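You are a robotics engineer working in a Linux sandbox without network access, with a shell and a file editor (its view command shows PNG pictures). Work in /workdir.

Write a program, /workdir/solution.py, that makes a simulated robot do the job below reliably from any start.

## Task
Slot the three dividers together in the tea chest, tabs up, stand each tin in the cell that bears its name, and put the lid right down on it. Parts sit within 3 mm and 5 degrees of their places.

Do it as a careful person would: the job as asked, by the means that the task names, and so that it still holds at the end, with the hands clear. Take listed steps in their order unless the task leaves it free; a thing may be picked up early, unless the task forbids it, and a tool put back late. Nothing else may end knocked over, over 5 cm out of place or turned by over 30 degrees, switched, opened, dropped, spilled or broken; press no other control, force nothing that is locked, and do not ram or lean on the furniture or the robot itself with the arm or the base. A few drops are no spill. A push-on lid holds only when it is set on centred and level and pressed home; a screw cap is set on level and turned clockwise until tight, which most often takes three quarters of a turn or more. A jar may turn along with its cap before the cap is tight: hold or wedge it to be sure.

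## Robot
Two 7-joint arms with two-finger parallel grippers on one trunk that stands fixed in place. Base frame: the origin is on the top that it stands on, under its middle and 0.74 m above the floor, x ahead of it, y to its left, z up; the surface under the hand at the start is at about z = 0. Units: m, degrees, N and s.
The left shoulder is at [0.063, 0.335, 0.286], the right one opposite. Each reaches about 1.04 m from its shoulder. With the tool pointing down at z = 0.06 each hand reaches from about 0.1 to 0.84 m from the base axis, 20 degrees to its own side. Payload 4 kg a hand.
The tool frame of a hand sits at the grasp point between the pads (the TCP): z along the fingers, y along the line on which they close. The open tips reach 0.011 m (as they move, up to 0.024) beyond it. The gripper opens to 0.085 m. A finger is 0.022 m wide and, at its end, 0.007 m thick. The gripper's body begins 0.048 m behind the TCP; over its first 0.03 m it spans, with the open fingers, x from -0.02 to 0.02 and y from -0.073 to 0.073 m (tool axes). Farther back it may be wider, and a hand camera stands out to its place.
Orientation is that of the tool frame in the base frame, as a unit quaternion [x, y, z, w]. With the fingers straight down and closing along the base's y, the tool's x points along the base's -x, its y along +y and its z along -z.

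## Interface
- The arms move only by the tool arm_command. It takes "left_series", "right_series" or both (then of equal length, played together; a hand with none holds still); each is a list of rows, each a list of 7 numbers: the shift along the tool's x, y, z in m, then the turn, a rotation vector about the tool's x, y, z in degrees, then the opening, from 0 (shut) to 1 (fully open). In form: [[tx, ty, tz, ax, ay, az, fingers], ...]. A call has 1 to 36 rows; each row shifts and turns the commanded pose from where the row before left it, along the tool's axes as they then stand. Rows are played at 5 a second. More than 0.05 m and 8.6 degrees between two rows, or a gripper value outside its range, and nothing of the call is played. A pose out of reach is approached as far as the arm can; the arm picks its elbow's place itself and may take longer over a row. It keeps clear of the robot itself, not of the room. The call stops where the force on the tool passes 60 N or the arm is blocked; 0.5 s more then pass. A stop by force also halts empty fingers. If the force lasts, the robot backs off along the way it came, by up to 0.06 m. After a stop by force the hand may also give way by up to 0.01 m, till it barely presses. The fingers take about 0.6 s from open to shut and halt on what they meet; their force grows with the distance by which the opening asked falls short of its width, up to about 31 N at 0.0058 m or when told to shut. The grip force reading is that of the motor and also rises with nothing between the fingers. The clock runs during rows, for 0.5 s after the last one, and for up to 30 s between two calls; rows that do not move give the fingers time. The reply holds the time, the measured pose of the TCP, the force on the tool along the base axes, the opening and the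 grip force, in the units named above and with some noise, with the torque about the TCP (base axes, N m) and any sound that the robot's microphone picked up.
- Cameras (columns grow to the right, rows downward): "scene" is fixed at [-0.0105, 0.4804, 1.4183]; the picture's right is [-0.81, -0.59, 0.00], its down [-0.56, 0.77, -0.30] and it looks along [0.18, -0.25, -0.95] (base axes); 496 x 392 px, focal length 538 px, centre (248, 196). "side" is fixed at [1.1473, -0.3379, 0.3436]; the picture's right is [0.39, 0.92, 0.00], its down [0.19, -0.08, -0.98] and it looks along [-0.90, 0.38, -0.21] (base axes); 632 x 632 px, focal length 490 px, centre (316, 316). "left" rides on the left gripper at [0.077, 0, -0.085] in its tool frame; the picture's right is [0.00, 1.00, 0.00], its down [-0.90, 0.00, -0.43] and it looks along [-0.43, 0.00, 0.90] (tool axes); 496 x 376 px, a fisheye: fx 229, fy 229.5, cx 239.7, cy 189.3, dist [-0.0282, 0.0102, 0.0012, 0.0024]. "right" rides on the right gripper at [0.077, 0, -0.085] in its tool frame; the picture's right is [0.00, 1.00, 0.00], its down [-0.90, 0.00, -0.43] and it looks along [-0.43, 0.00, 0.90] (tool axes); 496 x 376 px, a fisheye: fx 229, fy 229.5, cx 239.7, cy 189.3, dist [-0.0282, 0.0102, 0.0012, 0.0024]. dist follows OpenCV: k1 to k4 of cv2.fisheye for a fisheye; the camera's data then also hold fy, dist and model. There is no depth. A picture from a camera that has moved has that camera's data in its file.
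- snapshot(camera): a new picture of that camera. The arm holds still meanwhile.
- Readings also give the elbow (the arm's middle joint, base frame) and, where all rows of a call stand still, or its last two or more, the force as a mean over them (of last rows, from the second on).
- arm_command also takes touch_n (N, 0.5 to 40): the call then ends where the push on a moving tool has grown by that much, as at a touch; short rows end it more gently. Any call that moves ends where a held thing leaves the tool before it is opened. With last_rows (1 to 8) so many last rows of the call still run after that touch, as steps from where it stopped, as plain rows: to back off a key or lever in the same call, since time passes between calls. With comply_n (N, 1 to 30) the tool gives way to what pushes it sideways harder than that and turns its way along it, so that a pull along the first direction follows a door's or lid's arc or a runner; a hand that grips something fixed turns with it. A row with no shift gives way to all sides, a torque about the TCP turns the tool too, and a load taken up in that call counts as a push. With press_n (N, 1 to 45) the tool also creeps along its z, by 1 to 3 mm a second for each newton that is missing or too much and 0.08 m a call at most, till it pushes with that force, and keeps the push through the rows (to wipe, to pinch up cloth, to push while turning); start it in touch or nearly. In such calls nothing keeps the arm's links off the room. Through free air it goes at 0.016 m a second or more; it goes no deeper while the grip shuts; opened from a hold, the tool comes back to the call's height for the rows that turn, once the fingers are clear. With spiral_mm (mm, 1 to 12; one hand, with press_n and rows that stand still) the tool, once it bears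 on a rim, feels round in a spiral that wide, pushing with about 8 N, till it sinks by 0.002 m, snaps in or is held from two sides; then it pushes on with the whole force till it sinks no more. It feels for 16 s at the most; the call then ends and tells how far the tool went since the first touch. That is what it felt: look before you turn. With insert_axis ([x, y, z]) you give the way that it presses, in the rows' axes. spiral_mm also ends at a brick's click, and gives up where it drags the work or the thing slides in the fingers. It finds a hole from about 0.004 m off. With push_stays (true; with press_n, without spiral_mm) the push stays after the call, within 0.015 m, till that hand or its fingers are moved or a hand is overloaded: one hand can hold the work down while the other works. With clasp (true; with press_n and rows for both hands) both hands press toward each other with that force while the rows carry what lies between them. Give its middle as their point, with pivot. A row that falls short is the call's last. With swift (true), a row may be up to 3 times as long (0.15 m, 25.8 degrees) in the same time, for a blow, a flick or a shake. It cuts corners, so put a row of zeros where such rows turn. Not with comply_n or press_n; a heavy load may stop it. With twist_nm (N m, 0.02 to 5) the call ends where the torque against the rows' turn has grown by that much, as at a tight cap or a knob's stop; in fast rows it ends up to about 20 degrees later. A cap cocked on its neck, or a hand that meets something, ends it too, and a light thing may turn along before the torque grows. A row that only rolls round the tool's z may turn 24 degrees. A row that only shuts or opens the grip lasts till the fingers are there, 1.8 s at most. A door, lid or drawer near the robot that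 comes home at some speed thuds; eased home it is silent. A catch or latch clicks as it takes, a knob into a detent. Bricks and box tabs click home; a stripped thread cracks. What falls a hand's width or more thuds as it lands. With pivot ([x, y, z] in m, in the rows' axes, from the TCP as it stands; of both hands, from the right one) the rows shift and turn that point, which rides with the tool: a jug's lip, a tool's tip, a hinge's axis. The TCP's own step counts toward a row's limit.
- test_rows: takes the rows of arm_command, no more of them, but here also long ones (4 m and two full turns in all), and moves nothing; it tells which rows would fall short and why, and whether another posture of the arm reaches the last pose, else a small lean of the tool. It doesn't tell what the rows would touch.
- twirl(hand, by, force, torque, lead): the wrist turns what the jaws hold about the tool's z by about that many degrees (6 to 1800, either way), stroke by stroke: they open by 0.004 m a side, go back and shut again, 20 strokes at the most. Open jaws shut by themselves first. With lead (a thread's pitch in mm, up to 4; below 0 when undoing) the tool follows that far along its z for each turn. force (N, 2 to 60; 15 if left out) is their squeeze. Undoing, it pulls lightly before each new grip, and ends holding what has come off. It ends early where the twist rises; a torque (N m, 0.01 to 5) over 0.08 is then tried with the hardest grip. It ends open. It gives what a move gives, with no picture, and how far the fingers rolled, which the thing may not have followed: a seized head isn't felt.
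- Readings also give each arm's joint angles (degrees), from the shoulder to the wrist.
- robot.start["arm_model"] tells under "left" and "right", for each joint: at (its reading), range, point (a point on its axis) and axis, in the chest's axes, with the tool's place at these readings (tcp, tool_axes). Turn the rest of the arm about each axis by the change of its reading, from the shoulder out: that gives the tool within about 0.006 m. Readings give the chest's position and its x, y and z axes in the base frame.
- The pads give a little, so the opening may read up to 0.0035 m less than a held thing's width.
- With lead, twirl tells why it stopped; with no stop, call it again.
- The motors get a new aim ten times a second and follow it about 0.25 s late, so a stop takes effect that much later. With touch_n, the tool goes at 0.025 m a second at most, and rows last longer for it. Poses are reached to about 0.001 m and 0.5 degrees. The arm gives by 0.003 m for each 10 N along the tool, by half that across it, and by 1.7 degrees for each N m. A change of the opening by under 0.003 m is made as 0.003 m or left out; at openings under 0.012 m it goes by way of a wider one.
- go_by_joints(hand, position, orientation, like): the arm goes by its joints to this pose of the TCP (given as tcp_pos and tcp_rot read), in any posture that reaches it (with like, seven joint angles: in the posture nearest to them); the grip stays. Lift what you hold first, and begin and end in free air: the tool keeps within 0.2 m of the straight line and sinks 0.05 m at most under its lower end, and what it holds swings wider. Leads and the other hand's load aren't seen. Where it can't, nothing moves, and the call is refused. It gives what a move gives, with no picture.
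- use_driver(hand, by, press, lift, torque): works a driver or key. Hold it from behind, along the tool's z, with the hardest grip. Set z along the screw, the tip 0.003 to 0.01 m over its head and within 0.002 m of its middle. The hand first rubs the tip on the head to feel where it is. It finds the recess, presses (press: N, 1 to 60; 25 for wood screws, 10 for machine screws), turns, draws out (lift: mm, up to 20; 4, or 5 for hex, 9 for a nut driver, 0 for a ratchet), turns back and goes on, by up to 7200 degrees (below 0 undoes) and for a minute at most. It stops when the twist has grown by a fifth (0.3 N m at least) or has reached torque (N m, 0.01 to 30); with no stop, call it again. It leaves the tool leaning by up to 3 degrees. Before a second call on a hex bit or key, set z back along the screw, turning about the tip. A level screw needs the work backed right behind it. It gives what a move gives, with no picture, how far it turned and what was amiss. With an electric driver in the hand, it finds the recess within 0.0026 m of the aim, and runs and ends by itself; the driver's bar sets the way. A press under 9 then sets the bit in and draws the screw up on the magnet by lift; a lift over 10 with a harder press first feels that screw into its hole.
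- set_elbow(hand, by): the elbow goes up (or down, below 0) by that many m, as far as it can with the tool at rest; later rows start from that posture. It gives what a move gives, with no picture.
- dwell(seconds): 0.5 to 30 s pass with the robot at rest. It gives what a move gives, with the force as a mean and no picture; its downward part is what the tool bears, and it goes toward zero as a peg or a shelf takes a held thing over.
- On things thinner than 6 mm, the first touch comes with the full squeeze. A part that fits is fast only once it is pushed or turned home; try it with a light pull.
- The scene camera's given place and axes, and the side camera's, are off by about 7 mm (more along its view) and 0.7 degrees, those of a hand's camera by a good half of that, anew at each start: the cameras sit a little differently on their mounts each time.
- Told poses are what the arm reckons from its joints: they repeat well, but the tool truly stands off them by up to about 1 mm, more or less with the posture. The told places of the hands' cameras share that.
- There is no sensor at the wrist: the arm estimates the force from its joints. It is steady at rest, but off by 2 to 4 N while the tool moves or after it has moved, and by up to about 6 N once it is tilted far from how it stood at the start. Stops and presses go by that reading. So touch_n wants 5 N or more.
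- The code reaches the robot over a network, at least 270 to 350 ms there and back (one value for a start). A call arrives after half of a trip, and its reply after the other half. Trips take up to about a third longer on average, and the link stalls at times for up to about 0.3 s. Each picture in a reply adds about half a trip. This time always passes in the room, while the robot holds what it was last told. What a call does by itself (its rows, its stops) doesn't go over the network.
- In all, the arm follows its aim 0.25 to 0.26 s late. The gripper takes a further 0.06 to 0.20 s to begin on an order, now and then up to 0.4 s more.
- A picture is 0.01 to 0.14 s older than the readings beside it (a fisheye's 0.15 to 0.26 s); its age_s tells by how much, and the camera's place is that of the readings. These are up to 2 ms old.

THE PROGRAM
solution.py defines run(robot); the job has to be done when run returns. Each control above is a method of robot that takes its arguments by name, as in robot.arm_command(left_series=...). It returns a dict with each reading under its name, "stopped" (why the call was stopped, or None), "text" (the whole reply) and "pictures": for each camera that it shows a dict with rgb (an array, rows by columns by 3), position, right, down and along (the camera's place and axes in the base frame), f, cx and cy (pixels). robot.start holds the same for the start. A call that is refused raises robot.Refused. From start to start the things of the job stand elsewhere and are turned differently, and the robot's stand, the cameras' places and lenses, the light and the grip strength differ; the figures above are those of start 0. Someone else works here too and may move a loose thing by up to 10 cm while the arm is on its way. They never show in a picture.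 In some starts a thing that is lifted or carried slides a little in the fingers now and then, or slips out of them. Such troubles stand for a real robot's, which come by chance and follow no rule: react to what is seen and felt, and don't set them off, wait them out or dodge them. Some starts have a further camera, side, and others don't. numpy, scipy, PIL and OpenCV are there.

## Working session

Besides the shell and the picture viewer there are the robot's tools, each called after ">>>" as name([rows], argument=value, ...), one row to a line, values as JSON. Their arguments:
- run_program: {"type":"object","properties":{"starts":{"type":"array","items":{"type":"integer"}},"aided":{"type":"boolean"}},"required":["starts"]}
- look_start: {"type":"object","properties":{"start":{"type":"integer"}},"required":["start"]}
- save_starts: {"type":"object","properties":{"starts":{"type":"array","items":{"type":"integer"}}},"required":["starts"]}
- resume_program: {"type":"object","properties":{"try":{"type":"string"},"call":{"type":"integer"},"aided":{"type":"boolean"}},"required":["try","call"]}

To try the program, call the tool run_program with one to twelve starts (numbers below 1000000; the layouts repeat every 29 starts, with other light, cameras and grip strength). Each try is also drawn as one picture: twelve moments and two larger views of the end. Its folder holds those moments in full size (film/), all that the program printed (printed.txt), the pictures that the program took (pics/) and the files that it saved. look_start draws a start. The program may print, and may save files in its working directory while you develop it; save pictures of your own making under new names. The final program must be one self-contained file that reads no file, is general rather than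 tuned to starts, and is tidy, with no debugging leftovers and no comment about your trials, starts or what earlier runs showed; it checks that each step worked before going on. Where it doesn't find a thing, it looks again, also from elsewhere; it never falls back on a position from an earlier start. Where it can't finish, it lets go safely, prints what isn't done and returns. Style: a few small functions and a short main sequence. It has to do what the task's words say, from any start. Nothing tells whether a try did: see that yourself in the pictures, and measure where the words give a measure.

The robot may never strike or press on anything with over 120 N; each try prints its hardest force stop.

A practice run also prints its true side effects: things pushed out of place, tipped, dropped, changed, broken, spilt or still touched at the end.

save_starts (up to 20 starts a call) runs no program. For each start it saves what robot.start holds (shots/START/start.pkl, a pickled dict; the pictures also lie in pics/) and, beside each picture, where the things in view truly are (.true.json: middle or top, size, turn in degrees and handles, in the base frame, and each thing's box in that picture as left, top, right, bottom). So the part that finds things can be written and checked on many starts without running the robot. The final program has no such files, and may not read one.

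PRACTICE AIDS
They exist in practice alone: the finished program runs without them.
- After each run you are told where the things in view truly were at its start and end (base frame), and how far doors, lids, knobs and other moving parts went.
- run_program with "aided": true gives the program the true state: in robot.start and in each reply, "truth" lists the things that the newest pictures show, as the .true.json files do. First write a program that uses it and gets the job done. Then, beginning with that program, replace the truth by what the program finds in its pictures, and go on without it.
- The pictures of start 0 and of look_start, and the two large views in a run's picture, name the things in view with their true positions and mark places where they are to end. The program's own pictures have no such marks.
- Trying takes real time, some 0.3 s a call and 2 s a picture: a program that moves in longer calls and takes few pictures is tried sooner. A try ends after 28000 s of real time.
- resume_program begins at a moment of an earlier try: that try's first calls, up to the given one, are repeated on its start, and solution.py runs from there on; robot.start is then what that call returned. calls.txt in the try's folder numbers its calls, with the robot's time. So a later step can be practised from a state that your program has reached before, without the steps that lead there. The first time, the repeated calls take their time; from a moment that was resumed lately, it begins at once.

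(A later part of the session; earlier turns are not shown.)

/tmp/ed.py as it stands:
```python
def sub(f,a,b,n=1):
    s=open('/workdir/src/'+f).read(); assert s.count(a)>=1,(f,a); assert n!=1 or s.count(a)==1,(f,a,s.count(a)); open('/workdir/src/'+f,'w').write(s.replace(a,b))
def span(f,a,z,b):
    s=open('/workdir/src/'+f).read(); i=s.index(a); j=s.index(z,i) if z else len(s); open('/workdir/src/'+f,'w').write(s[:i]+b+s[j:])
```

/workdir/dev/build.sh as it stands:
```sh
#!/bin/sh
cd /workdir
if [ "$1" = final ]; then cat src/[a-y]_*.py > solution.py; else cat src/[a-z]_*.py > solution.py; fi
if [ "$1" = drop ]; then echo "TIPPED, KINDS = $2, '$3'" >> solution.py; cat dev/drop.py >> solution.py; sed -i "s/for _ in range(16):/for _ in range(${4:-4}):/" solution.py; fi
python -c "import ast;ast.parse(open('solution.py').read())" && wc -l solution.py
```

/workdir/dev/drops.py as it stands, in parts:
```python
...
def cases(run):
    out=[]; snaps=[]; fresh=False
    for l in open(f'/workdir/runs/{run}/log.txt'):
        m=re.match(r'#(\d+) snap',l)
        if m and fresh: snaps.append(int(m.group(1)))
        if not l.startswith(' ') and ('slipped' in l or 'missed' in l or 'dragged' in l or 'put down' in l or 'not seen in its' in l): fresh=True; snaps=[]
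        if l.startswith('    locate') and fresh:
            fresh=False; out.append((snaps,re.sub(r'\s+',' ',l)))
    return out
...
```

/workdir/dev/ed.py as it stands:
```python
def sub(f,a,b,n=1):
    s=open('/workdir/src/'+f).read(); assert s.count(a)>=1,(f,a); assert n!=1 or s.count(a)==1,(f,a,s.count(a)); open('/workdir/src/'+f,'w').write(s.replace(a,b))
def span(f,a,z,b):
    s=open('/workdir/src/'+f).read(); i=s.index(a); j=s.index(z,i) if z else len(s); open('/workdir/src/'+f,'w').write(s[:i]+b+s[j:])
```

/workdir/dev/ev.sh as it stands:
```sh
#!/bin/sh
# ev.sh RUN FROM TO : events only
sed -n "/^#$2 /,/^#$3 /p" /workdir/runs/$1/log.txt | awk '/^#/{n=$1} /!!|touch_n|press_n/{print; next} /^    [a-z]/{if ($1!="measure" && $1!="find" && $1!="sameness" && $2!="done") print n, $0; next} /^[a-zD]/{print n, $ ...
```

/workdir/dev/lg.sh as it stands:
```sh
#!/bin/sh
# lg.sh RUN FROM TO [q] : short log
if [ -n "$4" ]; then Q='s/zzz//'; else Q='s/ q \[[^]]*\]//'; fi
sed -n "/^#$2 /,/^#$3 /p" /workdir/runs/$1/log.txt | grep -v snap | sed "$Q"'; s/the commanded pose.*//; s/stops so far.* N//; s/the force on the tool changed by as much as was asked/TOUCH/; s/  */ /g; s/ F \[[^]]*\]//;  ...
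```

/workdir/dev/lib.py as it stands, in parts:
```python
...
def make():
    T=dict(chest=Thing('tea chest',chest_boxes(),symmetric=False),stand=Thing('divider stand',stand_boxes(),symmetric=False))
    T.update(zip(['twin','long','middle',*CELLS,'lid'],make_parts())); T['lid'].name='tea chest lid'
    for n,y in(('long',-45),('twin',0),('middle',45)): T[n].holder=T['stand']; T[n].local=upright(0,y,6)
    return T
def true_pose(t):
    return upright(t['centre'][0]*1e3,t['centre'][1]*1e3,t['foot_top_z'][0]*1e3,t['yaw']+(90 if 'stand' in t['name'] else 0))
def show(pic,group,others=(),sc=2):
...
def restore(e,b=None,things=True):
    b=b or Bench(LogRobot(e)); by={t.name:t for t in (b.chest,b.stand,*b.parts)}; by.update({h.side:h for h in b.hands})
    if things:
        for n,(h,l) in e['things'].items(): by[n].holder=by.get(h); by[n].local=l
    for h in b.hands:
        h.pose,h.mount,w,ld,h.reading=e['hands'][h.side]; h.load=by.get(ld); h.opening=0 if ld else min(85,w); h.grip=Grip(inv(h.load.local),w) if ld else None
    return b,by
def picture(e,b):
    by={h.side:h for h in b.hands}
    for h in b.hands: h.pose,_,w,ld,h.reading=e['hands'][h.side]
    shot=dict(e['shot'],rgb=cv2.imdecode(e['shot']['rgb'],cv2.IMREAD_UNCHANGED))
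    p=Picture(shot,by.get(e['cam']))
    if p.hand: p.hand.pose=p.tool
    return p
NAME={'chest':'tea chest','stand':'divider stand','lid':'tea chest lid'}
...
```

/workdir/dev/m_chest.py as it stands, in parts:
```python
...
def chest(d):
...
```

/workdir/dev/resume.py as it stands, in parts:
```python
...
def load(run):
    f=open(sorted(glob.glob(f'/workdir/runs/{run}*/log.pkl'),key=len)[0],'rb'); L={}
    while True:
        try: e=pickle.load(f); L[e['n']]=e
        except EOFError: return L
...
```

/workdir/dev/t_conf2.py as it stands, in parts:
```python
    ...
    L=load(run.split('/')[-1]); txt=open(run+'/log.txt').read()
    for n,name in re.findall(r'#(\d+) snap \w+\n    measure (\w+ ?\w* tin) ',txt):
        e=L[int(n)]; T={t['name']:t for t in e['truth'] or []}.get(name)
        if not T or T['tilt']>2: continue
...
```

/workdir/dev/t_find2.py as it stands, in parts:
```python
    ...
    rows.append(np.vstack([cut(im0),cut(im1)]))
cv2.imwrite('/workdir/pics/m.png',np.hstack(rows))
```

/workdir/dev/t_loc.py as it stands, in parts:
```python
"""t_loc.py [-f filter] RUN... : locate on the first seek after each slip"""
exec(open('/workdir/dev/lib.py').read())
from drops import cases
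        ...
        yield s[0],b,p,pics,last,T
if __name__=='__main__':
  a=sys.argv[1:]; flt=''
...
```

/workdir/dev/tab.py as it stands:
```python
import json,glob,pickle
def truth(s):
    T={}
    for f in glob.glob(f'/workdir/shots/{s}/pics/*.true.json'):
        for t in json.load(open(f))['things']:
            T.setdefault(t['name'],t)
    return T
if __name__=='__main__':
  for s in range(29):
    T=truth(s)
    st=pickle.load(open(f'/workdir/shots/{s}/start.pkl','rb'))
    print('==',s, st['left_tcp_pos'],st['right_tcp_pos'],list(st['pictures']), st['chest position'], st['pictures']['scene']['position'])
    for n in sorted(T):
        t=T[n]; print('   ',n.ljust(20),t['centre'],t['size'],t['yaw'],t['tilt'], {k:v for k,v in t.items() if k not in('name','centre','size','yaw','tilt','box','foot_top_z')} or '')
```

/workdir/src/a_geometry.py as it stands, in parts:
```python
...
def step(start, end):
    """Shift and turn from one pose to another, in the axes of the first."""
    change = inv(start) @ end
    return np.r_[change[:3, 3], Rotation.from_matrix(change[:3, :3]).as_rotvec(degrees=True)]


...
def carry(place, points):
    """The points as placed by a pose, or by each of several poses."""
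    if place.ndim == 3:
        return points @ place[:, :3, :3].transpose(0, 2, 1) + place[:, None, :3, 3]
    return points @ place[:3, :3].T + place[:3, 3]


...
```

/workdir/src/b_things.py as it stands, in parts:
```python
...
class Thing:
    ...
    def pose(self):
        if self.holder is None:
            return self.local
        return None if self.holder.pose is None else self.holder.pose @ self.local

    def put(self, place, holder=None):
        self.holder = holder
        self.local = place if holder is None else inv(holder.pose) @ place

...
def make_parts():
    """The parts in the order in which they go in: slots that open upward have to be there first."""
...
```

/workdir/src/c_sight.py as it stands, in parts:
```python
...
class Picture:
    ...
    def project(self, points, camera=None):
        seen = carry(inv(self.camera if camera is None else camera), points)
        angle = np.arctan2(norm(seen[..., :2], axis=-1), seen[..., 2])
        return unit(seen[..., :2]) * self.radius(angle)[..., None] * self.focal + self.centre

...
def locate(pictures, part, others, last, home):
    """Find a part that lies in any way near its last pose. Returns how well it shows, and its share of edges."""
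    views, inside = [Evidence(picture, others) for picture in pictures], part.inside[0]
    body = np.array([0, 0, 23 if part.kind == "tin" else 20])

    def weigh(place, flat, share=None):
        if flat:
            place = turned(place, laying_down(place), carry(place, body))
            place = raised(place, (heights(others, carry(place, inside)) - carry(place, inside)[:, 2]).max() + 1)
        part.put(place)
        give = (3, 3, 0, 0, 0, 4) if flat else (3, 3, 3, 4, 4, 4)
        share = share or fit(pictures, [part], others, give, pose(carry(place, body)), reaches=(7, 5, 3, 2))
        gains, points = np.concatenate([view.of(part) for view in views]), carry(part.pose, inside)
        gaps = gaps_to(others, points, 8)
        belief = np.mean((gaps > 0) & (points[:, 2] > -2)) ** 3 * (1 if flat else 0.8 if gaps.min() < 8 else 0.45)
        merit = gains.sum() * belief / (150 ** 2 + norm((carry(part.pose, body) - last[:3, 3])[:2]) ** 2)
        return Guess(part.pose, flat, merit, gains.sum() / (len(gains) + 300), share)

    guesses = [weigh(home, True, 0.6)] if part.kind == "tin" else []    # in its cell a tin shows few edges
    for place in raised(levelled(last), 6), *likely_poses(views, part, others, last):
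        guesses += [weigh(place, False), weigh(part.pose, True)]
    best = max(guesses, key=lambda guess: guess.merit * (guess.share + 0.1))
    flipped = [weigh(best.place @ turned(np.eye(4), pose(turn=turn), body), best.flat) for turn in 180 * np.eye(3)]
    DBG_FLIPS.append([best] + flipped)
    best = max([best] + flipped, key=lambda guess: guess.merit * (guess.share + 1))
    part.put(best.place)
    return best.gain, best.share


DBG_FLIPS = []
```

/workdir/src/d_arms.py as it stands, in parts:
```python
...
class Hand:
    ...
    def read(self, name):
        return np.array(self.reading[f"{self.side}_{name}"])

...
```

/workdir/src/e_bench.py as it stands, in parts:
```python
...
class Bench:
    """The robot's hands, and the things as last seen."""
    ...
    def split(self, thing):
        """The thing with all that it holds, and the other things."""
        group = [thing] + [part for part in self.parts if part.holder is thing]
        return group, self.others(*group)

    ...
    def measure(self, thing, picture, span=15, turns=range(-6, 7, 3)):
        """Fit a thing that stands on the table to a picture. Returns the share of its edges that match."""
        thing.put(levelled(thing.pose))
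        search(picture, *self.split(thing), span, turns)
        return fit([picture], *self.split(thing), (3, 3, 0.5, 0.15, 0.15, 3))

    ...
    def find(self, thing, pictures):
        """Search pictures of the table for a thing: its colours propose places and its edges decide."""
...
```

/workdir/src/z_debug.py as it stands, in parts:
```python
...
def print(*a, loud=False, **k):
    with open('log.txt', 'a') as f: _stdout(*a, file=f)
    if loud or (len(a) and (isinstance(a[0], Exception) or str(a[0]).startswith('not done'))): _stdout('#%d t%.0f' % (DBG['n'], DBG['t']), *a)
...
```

```bash
cd /workdir; grep -il "moved\|not where" runs/0{09,10,11}*/*.txt | head; cat > /tmp/t.py <<'EOF'
exec(open('/workdir/dev/lib.py').read())
import re
class Close(Exception): pass
def la(s,spot): raise Close(spot)
Bench.look_at=la
for run in sys.argv[1:]:
    L=load(run); txt=open(f'/workdir/runs/{run}/log.txt').read(); out=[]
    ns=[int(n) for n in re.findall(r'#(\d+) snap \w+\n    measure chest ',txt)]
    for n in ns:
        e=L[n]; b,by=restore(e); T={t['name']:t for t in e['truth'] or []}.get('tea chest')
        if not T or not any(h.load for h in b.hands): continue
        pic=picture(e,b); P=true_pose(T); m=''; d0=norm(step(P,b.chest.pose)[:2])
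        try: b.find(b.chest,[pic])
        except Close: m='?'
        d=step(P,b.chest.pose) if b.chest.pose is not None else np.ones(6)*999
        out.append('%d%s%s'%(n,m,' ok' if norm(d[:2])<4 and abs(d[5])<2 else ' %.0f/%.0f'%(norm(d[:2]),d[5]))+(' MOVED %.0f'%d0 if d0>15 else ''))
    print(run,', '.join(out),flush=True)
EOF
export OMP_NUM_THREADS=1 OPENBLAS_NUM_THREADS=1; timeout 570 python /tmp/t.py 012_start2 012_start1 > /tmp/c1.txt 2>&1 & timeout 570 python /tmp/t.py 015_start11 015_start9; wait; cat /tmp/c1.txt
```

```text
runs/011_start0/log.txt
runs/011_start0/printed.txt
Traceback (most recent call last):
  File "/tmp/t.py", line 10, in <module>
    e=L[n]; b,by=restore(e); T={t['name']:t for t in e['truth'] or []}.get('tea chest')
                 ~~~~~~~^^^
  File "<string>", line 36, in restore
TypeError: Grip.__new__() missing 1 required positional argument: 'worth'Traceback (most recent call last):
  File "/tmp/t.py", line 10, in <module>
    e=L[n]; b,by=restore(e); T={t['name']:t for t in e['truth'] or []}.get('tea chest')
                 ~~~~~~~^^^
  File "<string>", line 36, in restore
TypeError: Grip.__new__() missing 1 required positional argument: 'worth'
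```

```bash
cd /workdir; sed -i 's/Grip(inv(h.load.local),w)/Grip(inv(h.load.local),w,1)/' dev/lib.py; cp /tmp/t.py dev/t_chest.py; export OMP_NUM_THREADS=1 OPENBLAS_NUM_THREADS=1; timeout 570 python dev/t_chest.py 012_start2 012_start1 > /tmp/c1.txt 2>&1 & timeout 570 python dev/t_chest.py 015_start11 015_start9; wait; cat /tmp/c1.txt
```

```text
015_start11 43 ok, 60 ok, 76 ok, 79 ok, 81 ok, 142 ok, 144? 169/-11, 179 ok, 181 ok, 205 ok, 207 ok, 209 ok, 210 ok, 247 ok, 249 ok, 284 ok, 286? 141/67, 322 ok, 324 ok, 359 ok, 361 ok, 363 ok, 364 ok, 401? 380/79
```

```bash
cd /workdir; cat > /tmp/e.py <<'EOF'
exec(open('/workdir/dev/ed.py').read())
sub('c_sight.py','    DBG_FLIPS.append([best] + flipped)\n','')
sub('c_sight.py','DBG_FLIPS = []\n','')
s=open('/workdir/src/c_sight.py').read().rstrip('\n')+'\n\n\n'; open('/workdir/src/c_sight.py','w').write(s)
EOF
python /tmp/e.py; sed -i '/DBG_FLIPS/d' dev/t_loc.py; dev/build.sh; df -h /workdir | tail -1; du -sh runs
```

```text
1530 solution.py
/dev/vda        252G  3.5G   78G   5% /
1.9G	runs
```

>>> run_program(starts=[58,59,60,61,62,63,64,65], aided=true)

```text
start 58: the program ran to its end; ended at 695 s after 216 calls; force stops 0; side effects: none; picture: runs/016_start58/film.png
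truly, at the start (base frame, m): tea chest middle [0.267, 0.061, 0.027], turned 86.0 degrees; mint tin middle [0.07, 0.437, 0.031], turned -166.0 degrees; assam tin middle [0.364, 0.367, 0.031], turned 121.0 degrees; earl grey tin middle [0.124, 0.124, 0.031], turned -140.0 degrees; lemon tin middle [0.447, 0.256, 0.031], turned -176.0 degrees; rooibos tin middle [0.186, 0.281, 0.031], turned -58.0 degrees; breakfast tin middle [0.409, 0.481, 0.031], turned -148.0 degrees; twin tab divider middle [0.246, -0.149, 0.035], turned 178.0 degrees; long divider middle [0.247, -0.104, 0.035], turned 178.0 degrees; middle tab divider middle [0.244, -0.194, 0.035], turned 178.0 degrees; tea chest lid middle [0.322, -0.343, 0.028], turned 166.0 degrees; divider stand middle [0.246, -0.149, 0.011], turned 88.0 degrees
truly, at the end (base frame, m): tea chest middle [0.267, 0.061, 0.027], turned 86.0 degrees; mint tin middle [0.292, -0.022, 0.041], turned 85.0 degrees; assam tin middle [0.295, 0.037, 0.041], turned 85.0 degrees; earl grey tin middle [0.302, 0.119, 0.041], turned -94.0 degrees; lemon tin middle [0.231, -0.017, 0.041], turned 85.0 degrees; rooibos tin middle [0.235, 0.043, 0.041], turned -94.0 degrees; breakfast tin middle [0.242, 0.123, 0.041], turned -94.0 degrees; twin tab divider middle [0.262, 0.004, 0.039], turned 176.0 degrees; long divider middle [0.267, 0.061, 0.039], turned 86.0 degrees; middle tab divider middle [0.268, 0.076, 0.039], turned 176.0 degrees; tea chest lid middle [0.267, 0.062, 0.074], turned 86.0 degrees; mug middle [0.01, -0.5, 0.048], turned -140.0 degrees
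#89 t292 the lemon tin slipped out of the fingers

start 59: the program ran to its end; ended at 727 s after 216 calls; force stops 0; side effects: none; picture: runs/016_start59/film.png
truly, at the start (base frame, m): tea chest middle [0.327, 0.039, 0.027], turned -106.0 degrees; mint tin middle [0.372, -0.26, 0.031], turned -113.0 degrees; assam tin middle [0.176, -0.192, 0.031], turned -71.0 degrees; earl grey tin middle [0.394, -0.152, 0.031], turned -101.0 degrees; lemon tin middle [0.288, -0.185, 0.031], turned 82.0 degrees; rooibos tin middle [0.488, -0.235, 0.031], turned -166.0 degrees; breakfast tin middle [0.289, -0.454, 0.031], turned 103.0 degrees; twin tab divider middle [0.252, 0.273, 0.035], turned 9.0 degrees; long divider middle [0.259, 0.228, 0.035], turned 9.0 degrees; middle tab divider middle [0.245, 0.317, 0.035], turned 9.0 degrees; tea chest lid middle [0.345, 0.434, 0.028], turned -178.0 degrees; divider stand middle [0.252, 0.273, 0.011], turned -81.0 degrees
truly, at the end (base frame, m): tea chest middle [0.328, 0.039, 0.027], turned -106.0 degrees; mint tin middle [0.321, 0.126, 0.041], turned 74.0 degrees; assam tin middle [0.305, 0.067, 0.041], turned -106.0 degrees; earl grey tin middle [0.282, -0.009, 0.041], turned 74.0 degrees; lemon tin middle [0.378, 0.108, 0.041], turned -105.0 degrees; rooibos tin middle [0.362, 0.051, 0.041], turned 75.0 degrees; breakfast tin middle [0.341, -0.025, 0.041], turned 74.0 degrees; twin tab divider middle [0.343, 0.095, 0.039], turned -16.0 degrees; long divider middle [0.328, 0.039, 0.039], turned -106.0 degrees; middle tab divider middle [0.324, 0.024, 0.039], turned -16.0 degrees; tea chest lid middle [0.328, 0.038, 0.074], turned -106.0 degrees; mug middle [0.59, -0.5, 0.048], turned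 40.0 degrees; mug middle [0.59, 0.6, 0.048], turned 40.0 degrees; divider stand middle [0.252, 0.272, 0.011], turned -81.0 degrees
#138 t456 the mint tin slipped out of the fingers

start 60: the program ran to its end; ended at 978 s after 279 calls; force stops 0; side effects: none; picture: runs/016_start60/film.png
truly, at the start (base frame, m): tea chest middle [0.263, -0.025, 0.027], turned -171.0 degrees; mint tin middle [0.169, 0.451, 0.031], turned 41.0 degrees; assam tin middle [0.424, 0.278, 0.031], turned -58.0 degrees; earl grey tin middle [0.027, 0.111, 0.031], turned 95.0 degrees; lemon tin middle [0.366, 0.192, 0.031], turned 115.0 degrees; rooibos tin middle [0.271, 0.217, 0.031], turned 13.0 degrees; breakfast tin middle [0.265, 0.329, 0.031], turned 91.0 degrees; twin tab divider middle [0.246, -0.214, 0.035], turned 174.0 degrees; long divider middle [0.25, -0.17, 0.035], turned 174.0 degrees; middle tab divider middle [0.242, -0.259, 0.035], turned 174.0 degrees; tea chest lid middle [0.328, -0.44, 0.028], turned -133.0 degrees; divider stand middle [0.246, -0.214, 0.011], turned 84.0 degrees
truly, at the end (base frame, m): tea chest middle [0.263, -0.024, 0.027], turned -171.0 degrees; mint tin middle [0.338, 0.018, 0.041], turned 10.0 degrees; assam tin middle [0.28, 0.008, 0.041], turned -176.0 degrees; earl grey tin middle [0.2, -0.003, 0.041], turned -171.0 degrees; lemon tin middle [0.347, -0.042, 0.041], turned 8.0 degrees; rooibos tin middle [0.289, -0.051, 0.041], turned -170.0 degrees; breakfast tin middle [0.212, -0.063, 0.041], turned 9.0 degrees; twin tab divider middle [0.32, -0.016, 0.039], turned -81.0 degrees; long divider middle [0.264, -0.025, 0.039], turned -171.0 degrees; middle tab divider middle [0.248, -0.027, 0.039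], turned 99.0 degrees; tea chest lid middle [0.264, -0.024, 0.074], turned 9.0 degrees; divider stand middle [0.246, -0.212, 0.011], turned 85.0 degrees; mug middle [0.01, -0.55, 0.048], turned -140.0 degrees
#76 t259 the middle tab divider slipped out of the fingers
#116 t405 the lemon tin slipped out of the fingers
#198 t689 the assam tin slipped out of the fingers
#216 t763 the assam tin slipped out of the fingers

start 61: the program ran to its end; ended at 648 s after 204 calls; force stops 0; side effects: none; picture: runs/016_start61/film.png
truly, at the start (base frame, m): tea chest middle [0.288, -0.065, 0.027], turned -80.0 degrees; mint tin middle [0.468, -0.45, 0.031], turned 123.0 degrees; assam tin middle [0.282, -0.266, 0.031], turned 178.0 degrees; earl grey tin middle [0.46, -0.227, 0.031], turned -60.0 degrees; lemon tin middle [0.191, -0.249, 0.031], turned -34.0 degrees; rooibos tin middle [0.553, -0.292, 0.031], turned -66.0 degrees; breakfast tin middle [0.247, -0.415, 0.031], turned 45.0 degrees; twin tab divider middle [0.296, 0.148, 0.035], turned 1.0 degrees; long divider middle [0.297, 0.103, 0.035], turned 1.0 degrees; middle tab divider middle [0.296, 0.193, 0.035], turned 1.0 degrees; tea chest lid middle [0.295, 0.385, 0.028], turned 62.0 degrees; mug middle [0.59, -0.6, 0.048], turned 40.0 degrees; divider stand middle [0.296, 0.148, 0.011], turned -89.0 degrees
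truly, at the end (base frame, m): tea chest middle [0.288, -0.065, 0.027], turned -80.0 degrees; mint tin middle [0.242, 0.009, 0.041], turned -79.0 degrees; assam tin middle [0.255, -0.051, 0.041], turned 100.0 degrees; earl grey tin middle [0.269, -0.128, 0.041], turned 101.0 degrees; lemon tin middle [0.304, 0.02, 0.041], turned -80.0 degrees; rooibos tin middle [0.315, -0.038, 0.041], turned 99.0 degrees; breakfast tin middle [0.329, -0.118, 0.041], turned -80.0 degrees; twin tab divider middle [0.278, -0.008, 0.039], turned 10.0 degrees; long divider middle [0.288, -0.065, 0.039], turned -80.0 degrees; middle tab divider middle [0.291, -0.08, 0.039], turned 10.0 degrees; tea chest lid middle [0.288, -0.066, 0.074], turned -80.0 degrees; mug middle [0.59, 0.5, 0.048], turned 40.0 degrees; mug middle [0.59, -0.6, 0.048], turned 40.0 degrees

start 62: the program ran to its end; ended at 746 s after 210 calls; force stops 0; side effects: none; picture: runs/016_start62/film.png
truly, at the start (base frame, m): tea chest middle [0.314, -0.006, 0.027], turned -82.0 degrees; mint tin middle [0.281, 0.279, 0.031], turned 141.0 degrees; assam tin middle [0.384, 0.321, 0.031], turned 73.0 degrees; earl grey tin middle [0.225, 0.176, 0.031], turned 47.0 degrees; lemon tin middle [0.527, 0.13, 0.031], turned -110.0 degrees; rooibos tin middle [0.335, 0.185, 0.031], turned 122.0 degrees; breakfast tin middle [0.456, 0.451, 0.031], turned -5.0 degrees; twin tab divider middle [0.219, -0.228, 0.035], turned -169.0 degrees; long divider middle [0.21, -0.184, 0.035], turned -169.0 degrees; middle tab divider middle [0.227, -0.272, 0.035], turned -169.0 degrees; tea chest lid middle [0.296, -0.45, 0.028], turned 47.0 degrees; divider stand middle [0.219, -0.228, 0.011], turned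 101.0 degrees
truly, at the end (base frame, m): tea chest middle [0.314, -0.006, 0.027], turned -82.0 degrees; mint tin middle [0.274, 0.07, 0.041], turned -83.0 degrees; assam tin middle [0.281, 0.011, 0.041], turned -82.0 degrees; earl grey tin middle [0.292, -0.068, 0.041], turned 98.0 degrees; lemon tin middle [0.333, 0.076, 0.041], turned 97.0 degrees; rooibos tin middle [0.342, 0.019, 0.041], turned 97.0 degrees; breakfast tin middle [0.352, -0.062, 0.041], turned -83.0 degrees; twin tab divider middle [0.306, 0.051, 0.039], turned 8.0 degrees; long divider middle [0.314, -0.006, 0.039], turned -82.0 degrees; middle tab divider middle [0.316, -0.021, 0.039], turned 8.0 degrees; tea chest lid middle [0.313, -0.006, 0.074], turned -82.0 degrees; mug middle [0.06, -0.55, 0.048], turned -140.0 degrees; mug middle [0.06, 0.55, 0.048], turned -140.0 degrees; divider stand middle [0.219, -0.227, 0.011], turned 101.0 degrees
#86 t307 the lemon tin is not where it was

start 63: the program ran to its end; ended at 770 s after 224 calls; force stops 0; side effects: none; picture: runs/016_start63/film.png
truly, at the start (base frame, m): tea chest middle [0.308, -0.011, 0.027], turned 86.0 degrees; mint tin middle [0.348, 0.27, 0.031], turned 119.0 degrees; assam tin middle [0.475, 0.244, 0.031], turned -17.0 degrees; earl grey tin middle [0.157, 0.098, 0.031], turned -81.0 degrees; lemon tin middle [0.485, 0.039, 0.031], turned -44.0 degrees; rooibos tin middle [0.366, 0.184, 0.031], turned 89.0 degrees; breakfast tin middle [0.468, 0.456, 0.031], turned -100.0 degrees; twin tab divider middle [0.312, -0.227, 0.035], turned 171.0 degrees; long divider middle [0.319, -0.182, 0.035], turned 171.0 degrees; middle tab divider middle [0.305, -0.271, 0.035], turned 171.0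 degrees; tea chest lid middle [0.38, -0.387, 0.028], turned 0.0 degrees; divider stand middle [0.312, -0.227, 0.011], turned 81.0 degrees
truly, at the end (base frame, m): tea chest middle [0.308, -0.011, 0.027], turned 86.0 degrees; mint tin middle [0.333, -0.094, 0.041], turned 86.0 degrees; assam tin middle [0.338, -0.035, 0.041], turned -94.0 degrees; earl grey tin middle [0.342, 0.045, 0.041], turned -94.0 degrees; lemon tin middle [0.272, -0.089, 0.041], turned -95.0 degrees; rooibos tin middle [0.276, -0.03, 0.041], turned 86.0 degrees; breakfast tin middle [0.281, 0.049, 0.041], turned -95.0 degrees; twin tab divider middle [0.304, -0.068, 0.039], turned 176.0 degrees; long divider middle [0.308, -0.011, 0.039], turned 86.0 degrees; middle tab divider middle [0.308, 0.005, 0.039], turned 176.0 degrees; tea chest lid middle [0.308, -0.01, 0.074], turned 86.0 degrees; divider stand middle [0.312, -0.227, 0.011], turned 81.0 degrees; mug middle [0.06, -0.55, 0.048], turned -140.0 degrees; mug middle [0.06, 0.55, 0.048], turned -140.0 degrees
#92 t318 the lemon tin slipped out of the fingers

start 64: the program ran to its end; ended at 650 s after 200 calls; force stops 0; side effects: none; picture: runs/016_start64/film.png
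truly, at the start (base frame, m): tea chest middle [0.334, -0.017, 0.027], turned 89.0 degrees; mint tin middle [0.328, 0.415, 0.031], turned -179.0 degrees; assam tin middle [0.518, 0.2, 0.031], turned -123.0 degrees; earl grey tin middle [0.131, 0.207, 0.031], turned 33.0 degrees; lemon tin middle [0.32, 0.174, 0.031], turned 16.0 degrees; rooibos tin middle [0.296, 0.319, 0.031], turned 102.0 degrees; breakfast tin middle [0.454, 0.471, 0.031], turned -53.0 degrees; twin tab divider middle [0.228, -0.224, 0.035], turned 178.0 degrees; long divider middle [0.229, -0.179, 0.035], turned 178.0 degrees; middle tab divider middle [0.226, -0.269, 0.035], turned 178.0 degrees; tea chest lid middle [0.318, -0.455, 0.028], turned 131.0 degrees; divider stand middle [0.228, -0.224, 0.011], turned 88.0 degrees
truly, at the end (base frame, m): tea chest middle [0.334, -0.017, 0.027], turned 89.0 degrees; mint tin middle [0.362, -0.096, 0.041], turned -90.0 degrees; assam tin middle [0.367, -0.04, 0.041], turned -92.0 degrees; earl grey tin middle [0.368, 0.042, 0.041], turned 89.0 degrees; lemon tin middle [0.302, -0.097, 0.041], turned -91.0 degrees; rooibos tin middle [0.303, -0.038, 0.041], turned 89.0 degrees; breakfast tin middle [0.307, 0.041, 0.041], turned -91.0 degrees; twin tab divider middle [0.333, -0.075, 0.039], turned 179.0 degrees; long divider middle [0.334, -0.017, 0.039], turned 89.0 degrees; middle tab divider middle [0.334, -0.002, 0.039], turned 179.0 degrees; tea chest lid middle [0.335, -0.017, 0.074], turned 89.0 degrees; mug middle [0.06, -0.55, 0.048], turned -140.0 degrees; mug middle [0.06, 0.55, 0.048], turned -140.0 degrees; divider stand middle [0.228, -0.224, 0.011], turned 88.0 degrees

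start 65: the program ran to its end; ended at 790 s after 238 calls; force stops 0; side effects: none; picture: runs/016_start65/film.png
truly, at the start (base frame, m): tea chest middle [0.276, 0.025, 0.027], turned -20.0 degrees; mint tin middle [0.157, 0.484, 0.031], turned 133.0 degrees; assam tin middle [0.413, 0.365, 0.031], turned 44.0 degrees; earl grey tin middle [0.169, 0.249, 0.031], turned -17.0 degrees; lemon tin middle [0.428, 0.24, 0.031], turned 72.0 degrees; rooibos tin middle [0.271, 0.353, 0.031], turned 96.0 degrees; breakfast tin middle [0.539, 0.346, 0.031], turned 171.0 degrees; twin tab divider middle [0.269, -0.169, 0.035], turned 172.0 degrees; long divider middle [0.275, -0.124, 0.035], turned 172.0 degrees; middle tab divider middle [0.262, -0.214, 0.035], turned 172.0 degrees; tea chest lid middle [0.347, -0.388, 0.028], turned 137.0 degrees; divider stand middle [0.269, -0.169, 0.011], turned 82.0 degrees
truly, at the end (base frame, m): tea chest middle [0.277, 0.024, 0.027], turned -20.0 degrees; mint tin middle [0.193, 0.022, 0.041], turned -20.0 degrees; assam tin middle [0.247, 0.003, 0.041], turned -20.0 degrees; earl grey tin middle [0.322, -0.025, 0.041], turned 160.0 degrees; lemon tin middle [0.212, 0.082, 0.041], turned 160.0 degrees; rooibos tin middle [0.267, 0.06, 0.041], turned -20.0 degrees; breakfast tin middle [0.344, 0.033, 0.041], turned -20.0 degrees; twin tab divider middle [0.223, 0.044, 0.039], turned 70.0 degrees; long divider middle [0.276, 0.024, 0.039], turned -20.0 degrees; middle tab divider middle [0.291, 0.019, 0.039], turned 70.0 degrees; tea chest lid middle [0.278, 0.025, 0.074], turned 160.0 degrees; divider stand middle [0.269, -0.169, 0.011], turned 82.0 degrees; mug middle [0.01, -0.5, 0.048],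 turned -140.0 degrees
#115 t391 the rooibos tin was missed by the fingers
```

```bash
cd /workdir; ls runs/016_start60; tail -c 600 runs/016_start60/printed.txt; dev/ev.sh 016_start60 190 240
```

```text
calls.txt
film
film.png
log.pkl
log.txt
pics
printed.txt
solution.py
#76 t259 the middle tab divider slipped out of the fingers
#116 t405 the lemon tin slipped out of the fingers
#198 t689 the assam tin slipped out of the fingers
#216 t763 the assam tin slipped out of the fingers
#190 choose_grip assam tin left 16 [367.1 -8.4 72.1 -19.3 0.0 -0.0 -0.] 
#194 t682 L arm 12 [424.3 277.6 72.] w32.0 {'touch_n': 8} 
#196 fit assam tin 0.6 [423.0 277.1 -1.0 0.0 0.1 122.1] true [424. 278.] z0 yaw -58.0 tilt 0 
#198 t689 L arm 21 [393. 154.1 173.2] w0.0 !! heard: thud row 11 : the held thing left the tool; 
#198 the assam tin slipped out of the fingers
#207 locate assam tin [2.0 0.8] centre [409.1 205.2 31.] up [0. 0. 1.] x [0.6 -0.7 -0.] true [410. 207.] z0 yaw -47.0 tilt 0 
#210 choose_grip assam tin left 16 [370.6 -19.6 72. -27.4 -0. -0. -0.] 
#213 t759 L arm 12 [408.5 205.3 72.] w32.0 {'touch_n': 8} 
#215 fit assam tin 0.6 [408.0 204.2 -0. -0. 0. -47.3] true [409. 206.] z0 yaw -47.0 tilt 0 
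#216 t763 L arm 7 [408.5 205. 117.3] w0.0 !! row 7 : the held thing left the tool; 
#216 the assam tin slipped out of the fingers
#225 locate assam tin [1.9 0.9] centre [418.7 198.8 31.] up [0. 0. 1.] x [0.6 -0.7 0.] true [419. 200.] z0 yaw -48.0 tilt 0 
#227 choose_grip assam tin left 16 [381.9 -20.0 72. -28.0 -0. 0. -0.] 
#230 t831 L arm 12 [419.5 199.1 73.4] w31.7 {'touch_n': 8} 
#232 fit assam tin 0.8 [418.4 198.8 -0. -0. 0. -48.1] true [419. 200.] z0 yaw -48.0 tilt 0 
#237 measure_load assam tin 0.8 in hand [-0.0 0.1 0.2 0.3 -0.2 0.5] true [279. 9.] z91 yaw -171.0 tilt 0 
#238 t857 L arm 36 [279. 7.7 82.3] w16.0 {'touch_n': 6} 
#239 t859 L arm 5 [278.8 7.7 82.4] w16.0 {'touch_n': 6} !! row 3 : TOUCH; 
#239 is_seated assam tin True [0.2 0.1 -3.9 0.1 -0.0 -0.1] true [280. 8.] z10 yaw -176.0 tilt 0 
```

```bash
cd /workdir; dev/lg.sh 016_start60 232 244; grep -h "is_seated" runs/016*/log.txt | sed 's/  */ /g; s/([0-9.]*s)//; s/is_seated//; s/ divider//' | awk 'NR%2==1' | grep tin | head -50 | cut -c1-110
```

```text
 fit assam tin 0.83 [418.42 198.86 -0. -0. 0. -48.15] true [419. 200.] z0 yaw -48.0 tilt 0 
#233 t835 L arm 7 [419.5 198.4 118.3] w16.0 
 pick_up done 
#234 t842 L arm 29 [278.3 8.3 165.3] w16.0 
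 measure chest 0.93 [ 262.14 -26.03 -0.07 0.08 -0.15 -171.05] true [263. -25.] z0 yaw -171.0 tilt 0 
#236 t847 R arm 13 [ 280.5 -175.9 178.6] w85.1 
 measure chest 0.86 [ 261.91 -23.91 0.04 -0.3 0.16 -170.96] true [263. -25.] z0 yaw -171.0 tilt 0 
 measure_load assam tin 0.81 in hand [-0.08 0.19 0.21 0.39 -0.28 0.58] true [279. 9.] z91 yaw -171.0 tilt 0 
#238 t857 L arm 36 [279. 7.7 82.3] w16.0 {'touch_n': 6} 
#239 t859 L arm 5 [278.8 7.7 82.4] w16.0 {'touch_n': 6} !! stopped in row 3 (left hand): TOUCH; 
 is_seated assam tin True [ 0.21 0.11 -3.9 0.11 -0.01 -0.11] true [280. 8.] z10 yaw -176.0 tilt 0 
 set_in done 
#240 t860 L arm 2 [278.7 7.7 82.3] w25.6 
#241 t863 L arm 8 [278.3 7.7 137. ] w25.6 
 measure chest 0.86 [ 262.4 -25.76 0.31 -0.16 0.4 -171.06] true [263. -25.] z0 yaw -171.0 tilt 0 
 of assam tin EVIDENCE 0.44 467 
 is_seated assam tin True [ 0.21 0.11 0. 0. -0. -0.11] true [280. 8.] z10 yaw -176.0 tilt 0 
 leave done 
#243 t872 L arm 30 [398.9 500.5 271.8] w25.6 
#244 t874 L arm 2 [399. 500.4 271.7] w85.1 
  lemon tin True [-0.11 0.72 1.15 -0. -0.26 -0.19] true [231. -17.] z10 yaw 85.0 tilt 0 
  rooibos tin True [ 0.59 -0.42 -0.03 -0.25 -0.13 -0.16] true [235. 43.] z10 yaw -94.0 tilt 0 
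  breakfast tin True [ 0.83 -0.79 -1.54 -0.16 -0.12 0.2 ] true [242. 123.] z10 yaw -94.0 tilt 0 
  mint tin True [-0.1 -0.01 -3.32 0. 0. 0. ] true [292. -22.] z10 yaw 85.0 tilt 0 
  assam tin True [-0.69 0.54 -0.22 0. 0.01 -0.26] true [295. 37.] z10 yaw 85.0 tilt 0 
  earl grey tin True [-0.33 0.22 -4. 0.11 0.02 -0. ] true [302. 119.] z10 yaw -94.0 tilt 0 
  lemon tin True [ 0.56 0.19 1.54 0.07 0.24 -0.06] true [379. 108.] z10 yaw -105.0 tilt 2 
  rooibos tin True [-0.16 -0.22 0.38 -0.12 0.02 0.39] true [362. 51.] z10 yaw 75.0 tilt 0 
  breakfast tin True [ 0.72 0.17 -0.02 0.24 -0.07 -0.15] true [342. -25.] z10 yaw 74.0 tilt 0 
  mint tin True [-1.39 0.86 0.52 0.07 -0.15 0.09] true [321. 126.] z10 yaw 74.0 tilt 0 
  assam tin True [-0.2 -1.02 0.27 0.09 -0.24 -0.24] true [305. 67.] z10 yaw -106.0 tilt 0 
  earl grey tin True [-0.48 0.13 -0.42 0.09 0.08 -0.18] true [282. -9.] z10 yaw 74.0 tilt 0 
  lemon tin True [ 0.1 -0.17 0.3 0.13 -0.19 -0.18] true [347. -42.] z10 yaw 9.0 tilt 1 
  rooibos tin True [-1.04 0.13 0.12 -0.11 0.18 0.28] true [289. -51.] z10 yaw -170.0 tilt 0 
  breakfast tin True [ 1.65 0.27 -1.43 -0.33 -0.21 0.23] true [212. -63.] z10 yaw 9.0 tilt 0 
  mint tin True [-1.02 0.27 -1.3 0.1 0.15 0.18] true [338. 18.] z10 yaw 10.0 tilt 0 
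  assam tin True [ 0.21 0.11 -3.9 0.11 -0.01 -0.11] true [280. 8.] z10 yaw -176.0 tilt 0 
  earl grey tin True [-0.86 -0.42 -1.13 -0.16 0.28 0.22] true [200. -3.] z10 yaw -171.0 tilt 0 
  lemon tin True [ 0.61 -1.41 0.28 -0.02 -0.13 0.3 ] true [304. 20.] z10 yaw -80.0 tilt 0 
  rooibos tin True [-0.81 1.01 0.17 0.24 0.08 0.2 ] true [315. -38.] z10 yaw 99.0 tilt 0 
  breakfast tin True [-0.91 -0.03 -0.65 -0.04 0.29 -0.15] true [ 329. -118.] z10 yaw -80.0 tilt 0 
  mint tin True [-0.06 -0.83 0.82 -0.03 -0.02 -0.05] true [242. 9.] z10 yaw -79.0 tilt 1 
  assam tin True [-0.04 -0.17 -3.41 -0.12 0.11 -0. ] true [255. -50.] z10 yaw 100.0 tilt 0 
  earl grey tin True [ 0.48 0.92 -1.29 0.19 -0.01 -0.12] true [ 269. -128.] z10 yaw 101.0 tilt 0 
  lemon tin True [ 1.24 -0.26 0.31 0.06 -0.24 -0.18] true [333. 77.] z10 yaw 98.0 tilt 1 
  rooibos tin True [ 0.17 -0.02 -0.04 -0.03 0.12 -0.02] true [342. 19.] z10 yaw 97.0 tilt 0 
  breakfast tin True [ 0.6 0.14 -0.76 0.13 0.04 -0.2 ] true [352. -62.] z10 yaw -83.0 tilt 0 
  mint tin True [-0.13 0.45 -0.47 -0.01 0.15 0.04] true [274. 70.] z10 yaw -83.0 tilt 0 
  assam tin True [-0.17 1.04 -0.72 0.38 0.01 -0.07] true [281. 11.] z10 yaw -82.0 tilt 0 
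  earl grey tin True [ 0.06 -0.14 -0.25 0.04 0.11 0.22] true [292. -68.] z10 yaw 98.0 tilt 0 
  lemon tin True [-0.17 -0.32 0.46 -0.18 -0.02 -0.21] true [272. -89.] z10 yaw -95.0 tilt 0 
  rooibos tin True [ 0.26 -0.01 -0.61 0.01 -0.07 -0.17] true [276. -30.] z10 yaw 86.0 tilt 0 
  breakfast tin True [-0.44 -0.45 0.62 -0.29 -0.03 0.18] true [281. 49.] z10 yaw -95.0 tilt 0 
  mint tin True [-0.52 0.4 -3.51 0.02 0.16 0. ] true [333. -94.] z10 yaw 86.0 tilt 1 
  assam tin True [ 0.1 0.01 -3.42 0. -0. -0. ] true [338. -36.] z10 yaw -94.0 tilt 0 
  earl grey tin True [ 0.15 0.47 -1.82 0.13 -0.07 0.22] true [342. 45.] z10 yaw -94.0 tilt 0 
  lemon tin True [ 0.4 -0.09 -2.6 -0. -0. 0. ] true [302. -98.] z10 yaw -91.0 tilt 0 
  rooibos tin True [-0.8 -0.51 0.05 -0.14 0.1 -0.09] true [303. -38.] z10 yaw 89.0 tilt 0 
  breakfast tin True [-1.24 -1.73 -0.58 -0.2 -0.08 -0.38] true [307. 41.] z10 yaw -91.0 tilt 0 
  mint tin True [ 0.61 0.79 1.47 -0.12 -0.41 -0. ] true [362. -96.] z10 yaw -90.0 tilt 0 
  assam tin True [ 0.35 -0.04 -3.31 -0.11 -0.2 0. ] true [366. -40.] z10 yaw -92.0 tilt 0 
  earl grey tin True [ 0.69 -1.14 -0.69 -0.08 0.03 0.01] true [368. 42.] z10 yaw 89.0 tilt 0 
  lemon tin True [ 0.51 -0.65 0. -0. -0. -0.06] true [212. 81.] z10 yaw 160.0 tilt 0 
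  rooibos tin True [-0.22 0.21 0. -0. 0. 0.22] true [267. 60.] z10 yaw -20.0 tilt 0 
  breakfast tin True [-0.22 0.35 0. -0. -0. -0. ] true [343. 33.] z10 yaw -20.0 tilt 0 
  mint tin True [ 1.01 0.52 0. 0. 0. -0.33] true [193. 22.] z10 yaw -20.0 tilt 0 
  assam tin True [ 0.05 0.61 0. -0. -0. 0.04] true [247. 3.] z10 yaw -20.0 tilt 0 
  earl grey tin True [ 0.45 -0.65 -0. -0. -0. -0.16] true [322. -25.] z10 yaw 160.0 tilt 0 
```

```bash
cd /workdir; cat > dev/score.py <<'EOF'
exec(open('/workdir/dev/lib.py').read())
A=[]
for run in [r for a in sys.argv[1:] for r in sorted(glob.glob('/workdir/runs/%s*'%a))]:
    L=load(run.split('/')[-1]); last={}
    for e in L.values():
        T={t['name']:t for t in e['truth'] or []}
        for n,t in T.items():
            if 'tea chest' in T: last[n]=(t,T['tea chest'])
    out=[]
    for p in make_parts():
        t,c=last[NAME.get(p.name,p.name)]; d=step(p.home,inv(true_pose(c))@true_pose(t)); C=true_pose(c); off=(inv(C@p.home)@true_pose(t))[:3,3]; a=(t['yaw']-c['yaw']+45)%90-45
        out.append('%4.1f/%+d'%(norm(off[:2]),a)+('' if abs(off[2])<1.5 else ' Z%.0f'%off[2])); A.append((*off,a,p.kind=='tin'))
    print(run[-11:],' '.join(out),flush=True)
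A=np.array(A); t=A[A[:,4]>0]; t=t[abs(t[:,2])<2]; print('tins rms',t[:,:2].std(0),'mean',t[:,:2].mean(0),np.percentile(norm(t[:,:2],axis=1),[50,90,100]))
EOF
python dev/score.py 016 015_start9 015_start11 015_start12
```

```text
016_start58  1.1/+0  0.0/+0  0.5/+0  0.3/-1  0.8/+0  1.7/+0  1.1/-1  1.3/-1  1.4/+0  1.0/+0
016_start59  1.1/+0  0.0/+0  0.3/+0  1.5/+1  1.1/+1  1.1/+0  1.7/+0  0.8/+0  0.5/+0  1.0/+0
016_start60  1.0/+0  1.4/+0  0.7/+0  0.4/-1  0.5/+1  2.5/+0  1.0/+1  1.7/-5  0.1/+0  1.0/+0
016_start61  0.4/+0  0.0/+0  0.4/+0  0.9/+0  1.2/-1  0.7/+0  2.1/+1  1.5/+0  0.9/+1  1.0/+0
016_start62  0.1/+0  0.0/+0  0.4/+0  1.5/-1  0.7/-1  1.9/-1  1.7/-1  0.5/+0  0.7/+0  1.0/+0
016_start63  0.4/+0  0.0/+0  1.2/+0  0.3/-1  0.2/+0  1.2/-1  1.1/+0  1.4/+0  0.9/+0  1.0/+0
016_start64  0.5/+0  0.0/+0  0.6/+0  0.6/+0  0.6/+0  2.9/+0  1.9/+1  3.2/-1  2.5/+0  1.0/+0
016_start65  0.3/+0  1.0/+0  0.6/+0  2.0/+0  0.7/+0  1.2/+0  1.8/+0  0.5/+0  0.2/+0  1.4/+0
/015_start9  0.9/+0  1.4/+0  0.7/+0  0.8/+0  1.5/-1  0.3/-1  1.5/+0  1.9/-1  1.1/+0  0.0/+0
015_start11  1.0/+0  0.0/+0  0.5/+0  1.7/-1  0.7/-1  1.6/+0  0.7/+0  0.3/-1  1.1/-2  0.0/+0
015_start12  1.2/+0  0.0/+0  0.9/+0  1.9/+0  1.0/+0  0.6/-1  2.1/+0  0.9/+1  0.3/+0  1.4/+0
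tins rms [0.87 1.02] mean [-0.14  0.  ] [1.08 1.95 3.23]
```

```bash
cd /workdir; cat > dev/score2.py <<'EOF'
exec(open('/workdir/dev/lib.py').read())
A=[]
for run in [r for a in sys.argv[1:] for r in sorted(glob.glob('/workdir/runs/%s*'%a))]:
    L=load(run.split('/')[-1]); R=[]
    for p in make_parts()[3:9]:
        E=[e for e in L.values() if e['things'][p.name][0]=='chest' and {p.name,'tea chest'}<={t['name'] for t in e['truth'] or []}]
        if not E: continue
        e=E[0]; T={t['name']:t for t in e['truth']}; C=true_pose(T['tea chest']); H=inv(C@p.home)
        tr=(H@true_pose(T[p.name]))[:2,3]; be=(inv(p.home)@e['things'][p.name][1])[:2,3]
        tool=e['hands'][e['cam']][0]; R2=(H@tool)[:2,:2]; res=tr-be; rt=R2.T@res
        A.append((*tr,*be,*res,*rt)); R.append('%s %4.1f %4.1f'%(e['cam'][0],*rt))
    print(run[-7:],' | '.join(R))
A=np.array(A); print('true rms',A[:,:2].std(0),'believed',A[:,2:4].std(0),'residual',A[:,4:6].std(0),'in tool axes mean',A[:,6:].mean(0),'sd',A[:,6:].std(0))
EOF
python dev/score2.py 016; dev/lg.sh 016_start64 105 128 | cut -c1-140
```

```text
start58 l  0.2  0.8 | r -0.6 -0.1 | l  0.5 -0.2 | l  0.7  0.3 | l  0.1  0.5 | r  1.0 -1.4
start59 l  0.8 -0.9 | r -0.1  0.0 | r  0.9 -0.4 | r  0.6 -0.1 | l -0.4  0.1 | l -0.3 -0.1
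start60 l -0.4  0.4 | r  1.0 -0.2 | r  1.0 -0.7 | l  1.7 -0.4 | l -1.2 -0.4 | r  0.9  0.0
start61 l -0.7  1.3 | r  0.2 -0.2 | r  1.0 -1.0 | r  0.5 -1.3 | l -0.6 -0.7 | r  0.7  0.3
start62 l  0.2  0.0 | l  1.4  0.2 | l  1.1 -0.9 | r  1.0  0.8 | l  0.8  0.5 | r  0.1 -0.6
start63 l  0.4 -0.5 | l  0.3  0.3 | l -0.1  1.2 | l  0.3 -0.7 | l  2.3 -0.1 | r  0.8  0.5
start64 l  0.1 -0.0 | r  0.5  0.4 | l  0.7  0.4 | l  0.8 -0.5 | l  2.9 -1.7 | r  1.3  0.1
start65 l -0.1 -0.2 | l  0.2  0.6 | l -0.1 -0.2 | l  0.8  0.4 | l  0.1 -0.1 | r  0.2  0.6
true rms [0.97 0.93] believed [0.63 0.6 ] residual [0.76 0.73] in tool axes mean [ 0.49 -0.08] sd [0.73 0.62]
#105 t356 R arm 4 [287.7 315.2 108.6] w31.5 
#106 t359 R arm 12 [292.9 318. 74.3] w31.5 {'touch_n': 8} 
#107 t361 R arm 2 [292.8 318. 74.2] w15.0 
 fit rooibos tin 0.84 [295.38 318.55 0.39 0.08 -0.1 102.18] true [296. 319.] z0 yaw 102.0 tilt 0 
#109 t363 R arm 7 [293.1 318.2 120. ] w15.0 
 pick_up done 
#110 t369 R arm 22 [301.3 -37.8 165.3] w15.0 
 measure chest 0.84 [333.79 -17.08 0.41 0.15 -0.49 88.86] true [334. -17.] z0 yaw 89.0 tilt 0 
 sameness 0.66 
#112 t378 R arm 36 [299.9 -38.4 83.9] w15.0 {'touch_n': 6} !! stopped in row 36 (right hand): TOUCH; 
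 is_seated rooibos tin True [-0.8 -0.51 0.05 -0.14 0.1 -0.09] true [303. -38.] z10 yaw 89.0 tilt 0 
 set_in done 
#113 t380 R arm 2 [299.9 -38.4 83.8] w25.5 
#114 t382 R arm 8 [299.5 -38.7 138.8] w25.5 
 measure chest 0.87 [333.84 -17.23 0.38 0.08 -0.4 88.84] true [334. -17.] z0 yaw 89.0 tilt 0 
 of rooibos tin EVIDENCE 0.29 647 
 is_seated rooibos tin True [-0.8 -0.51 0. -0. 0. -0.09] true [303. -38.] z10 yaw 89.0 tilt 0 
 leave done 
#116 t392 R arm 33 [ 401. -498.6 272.2] w25.5 
#117 t393 R arm 2 [ 401. -498.4 272. ] w85.1 
 choose_grip breakfast tin left 16 [418.55 19.53 71.51 32.95 -0.02 0.18 -0. ] 
#118 t402 L arm 10 [454.4 470.7 125.3] w31.8 
#120 t404 L arm 4 [454.1 471.1 107.6] w31.8 
#121 t408 L arm 12 [454.4 471. 72.3] w31.8 {'touch_n': 8} 
#122 t409 L arm 2 [454.6 471. 72.5] w15.0 
 fit breakfast tin 0.96 [454.91 470. -1.18 0.02 -0.01 126.52] true [454. 471.] z0 yaw -53.0 tilt 0 
#124 t412 L arm 7 [454.7 470.5 117.6] w15.0 
 pick_up done 
#125 t418 L arm 25 [302.6 42.9 163.8] w15.0 
 measure chest 0.95 [334.68 -17.9 -0.26 -0.12 0.15 88.64] true [334. -17.] z0 yaw 89.0 tilt 0 
 sameness 0.85 
#127 t428 L arm 36 [307.2 41.5 82.6] w15.0 {'touch_n': 6} !! stopped in row 36 (left hand): TOUCH; 
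 is_seated breakfast tin True [-1.24 -1.73 -0.58 -0.2 -0.08 -0.38] true [307. 41.] z10 yaw -91.0 tilt 0 
 set_in done 
#128 t430 L arm 2 [307.1 41.6 82.5] w25.2 
```

```bash
cd /workdir; cat > dev/cells.py <<'EOF'
exec(open('/workdir/dev/lib.py').read())
def cells(pats):
  for run in [r for a in pats for r in sorted(glob.glob('/workdir/runs/%s*'%a))]:
    L=load(run.split('/')[-1])
    for p in make_parts()[3:9]:
        E=[e for e in L.values() if e['things'][p.name][0]=='chest' and {p.name,'tea chest'}<={t['name'] for t in e['truth'] or []}]
        if not E: continue
        e=E[0]; T={t['name']:t for t in e['truth']}; b,by=restore(e); pic=picture(e,b)
        yield run[-7:]+' %d %s'%(e['n'],p.name[:5]),b,by[p.name],pic,inv(true_pose(T['tea chest']))@true_pose(T[p.name])
if __name__=='__main__':
    ims=[]
    for tag,b,p,pic,rel in cells(sys.argv[1:]):
        b.measure(b.chest,pic); p.put(b.chest.pose@rel,b.chest); im=show(pic,[],sc=3); h=p.high[0]
        for c in pic.project(carry(p.pose,np.array([(i*h[0],j*25,46) for i in (1,-1) for j in (1,-1)]))): cv2.circle(im,tuple(((c+.5)*3).astype(int).tolist()),2,(0,255,0),-1)
        c=pic.project(carry(p.pose,np.array([[0,0,46.]])))[0]*3; ims.append(cv2.getRectSubPix(im,(330,310),tuple(map(float,c))))
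    cv2.imwrite('/workdir/pics/m.png',np.vstack([np.hstack(ims[i:i+6]) for i in range(0,len(ims),6)]))
EOF
python dev/cells.py 016_start60 016_start63 016_start64 016_start59; dev/lg.sh 016_start64 148 162 | grep "^ " | cut -c1-140
```

```text
 choose_grip assam tin left 16 [478.17 -15.9 70.92 -77.82 -0.07 -0.22 0. ] 
 fit assam tin 0.65 [518.15 200.85 -1.3 0.25 0.23 57.45] true [518. 200.] z0 yaw -123.0 tilt 0 
 pick_up done 
 measure chest 0.96 [334.74 -17.74 -0.49 0.15 0.05 88.64] true [334. -17.] z0 yaw 89.0 tilt 0 
 sameness 0.75 
 is_seated assam tin True [ 0.35 -0.04 -3.31 -0.11 -0.2 0. ] true [366. -40.] z10 yaw -92.0 tilt 0 
 set_in done 
```

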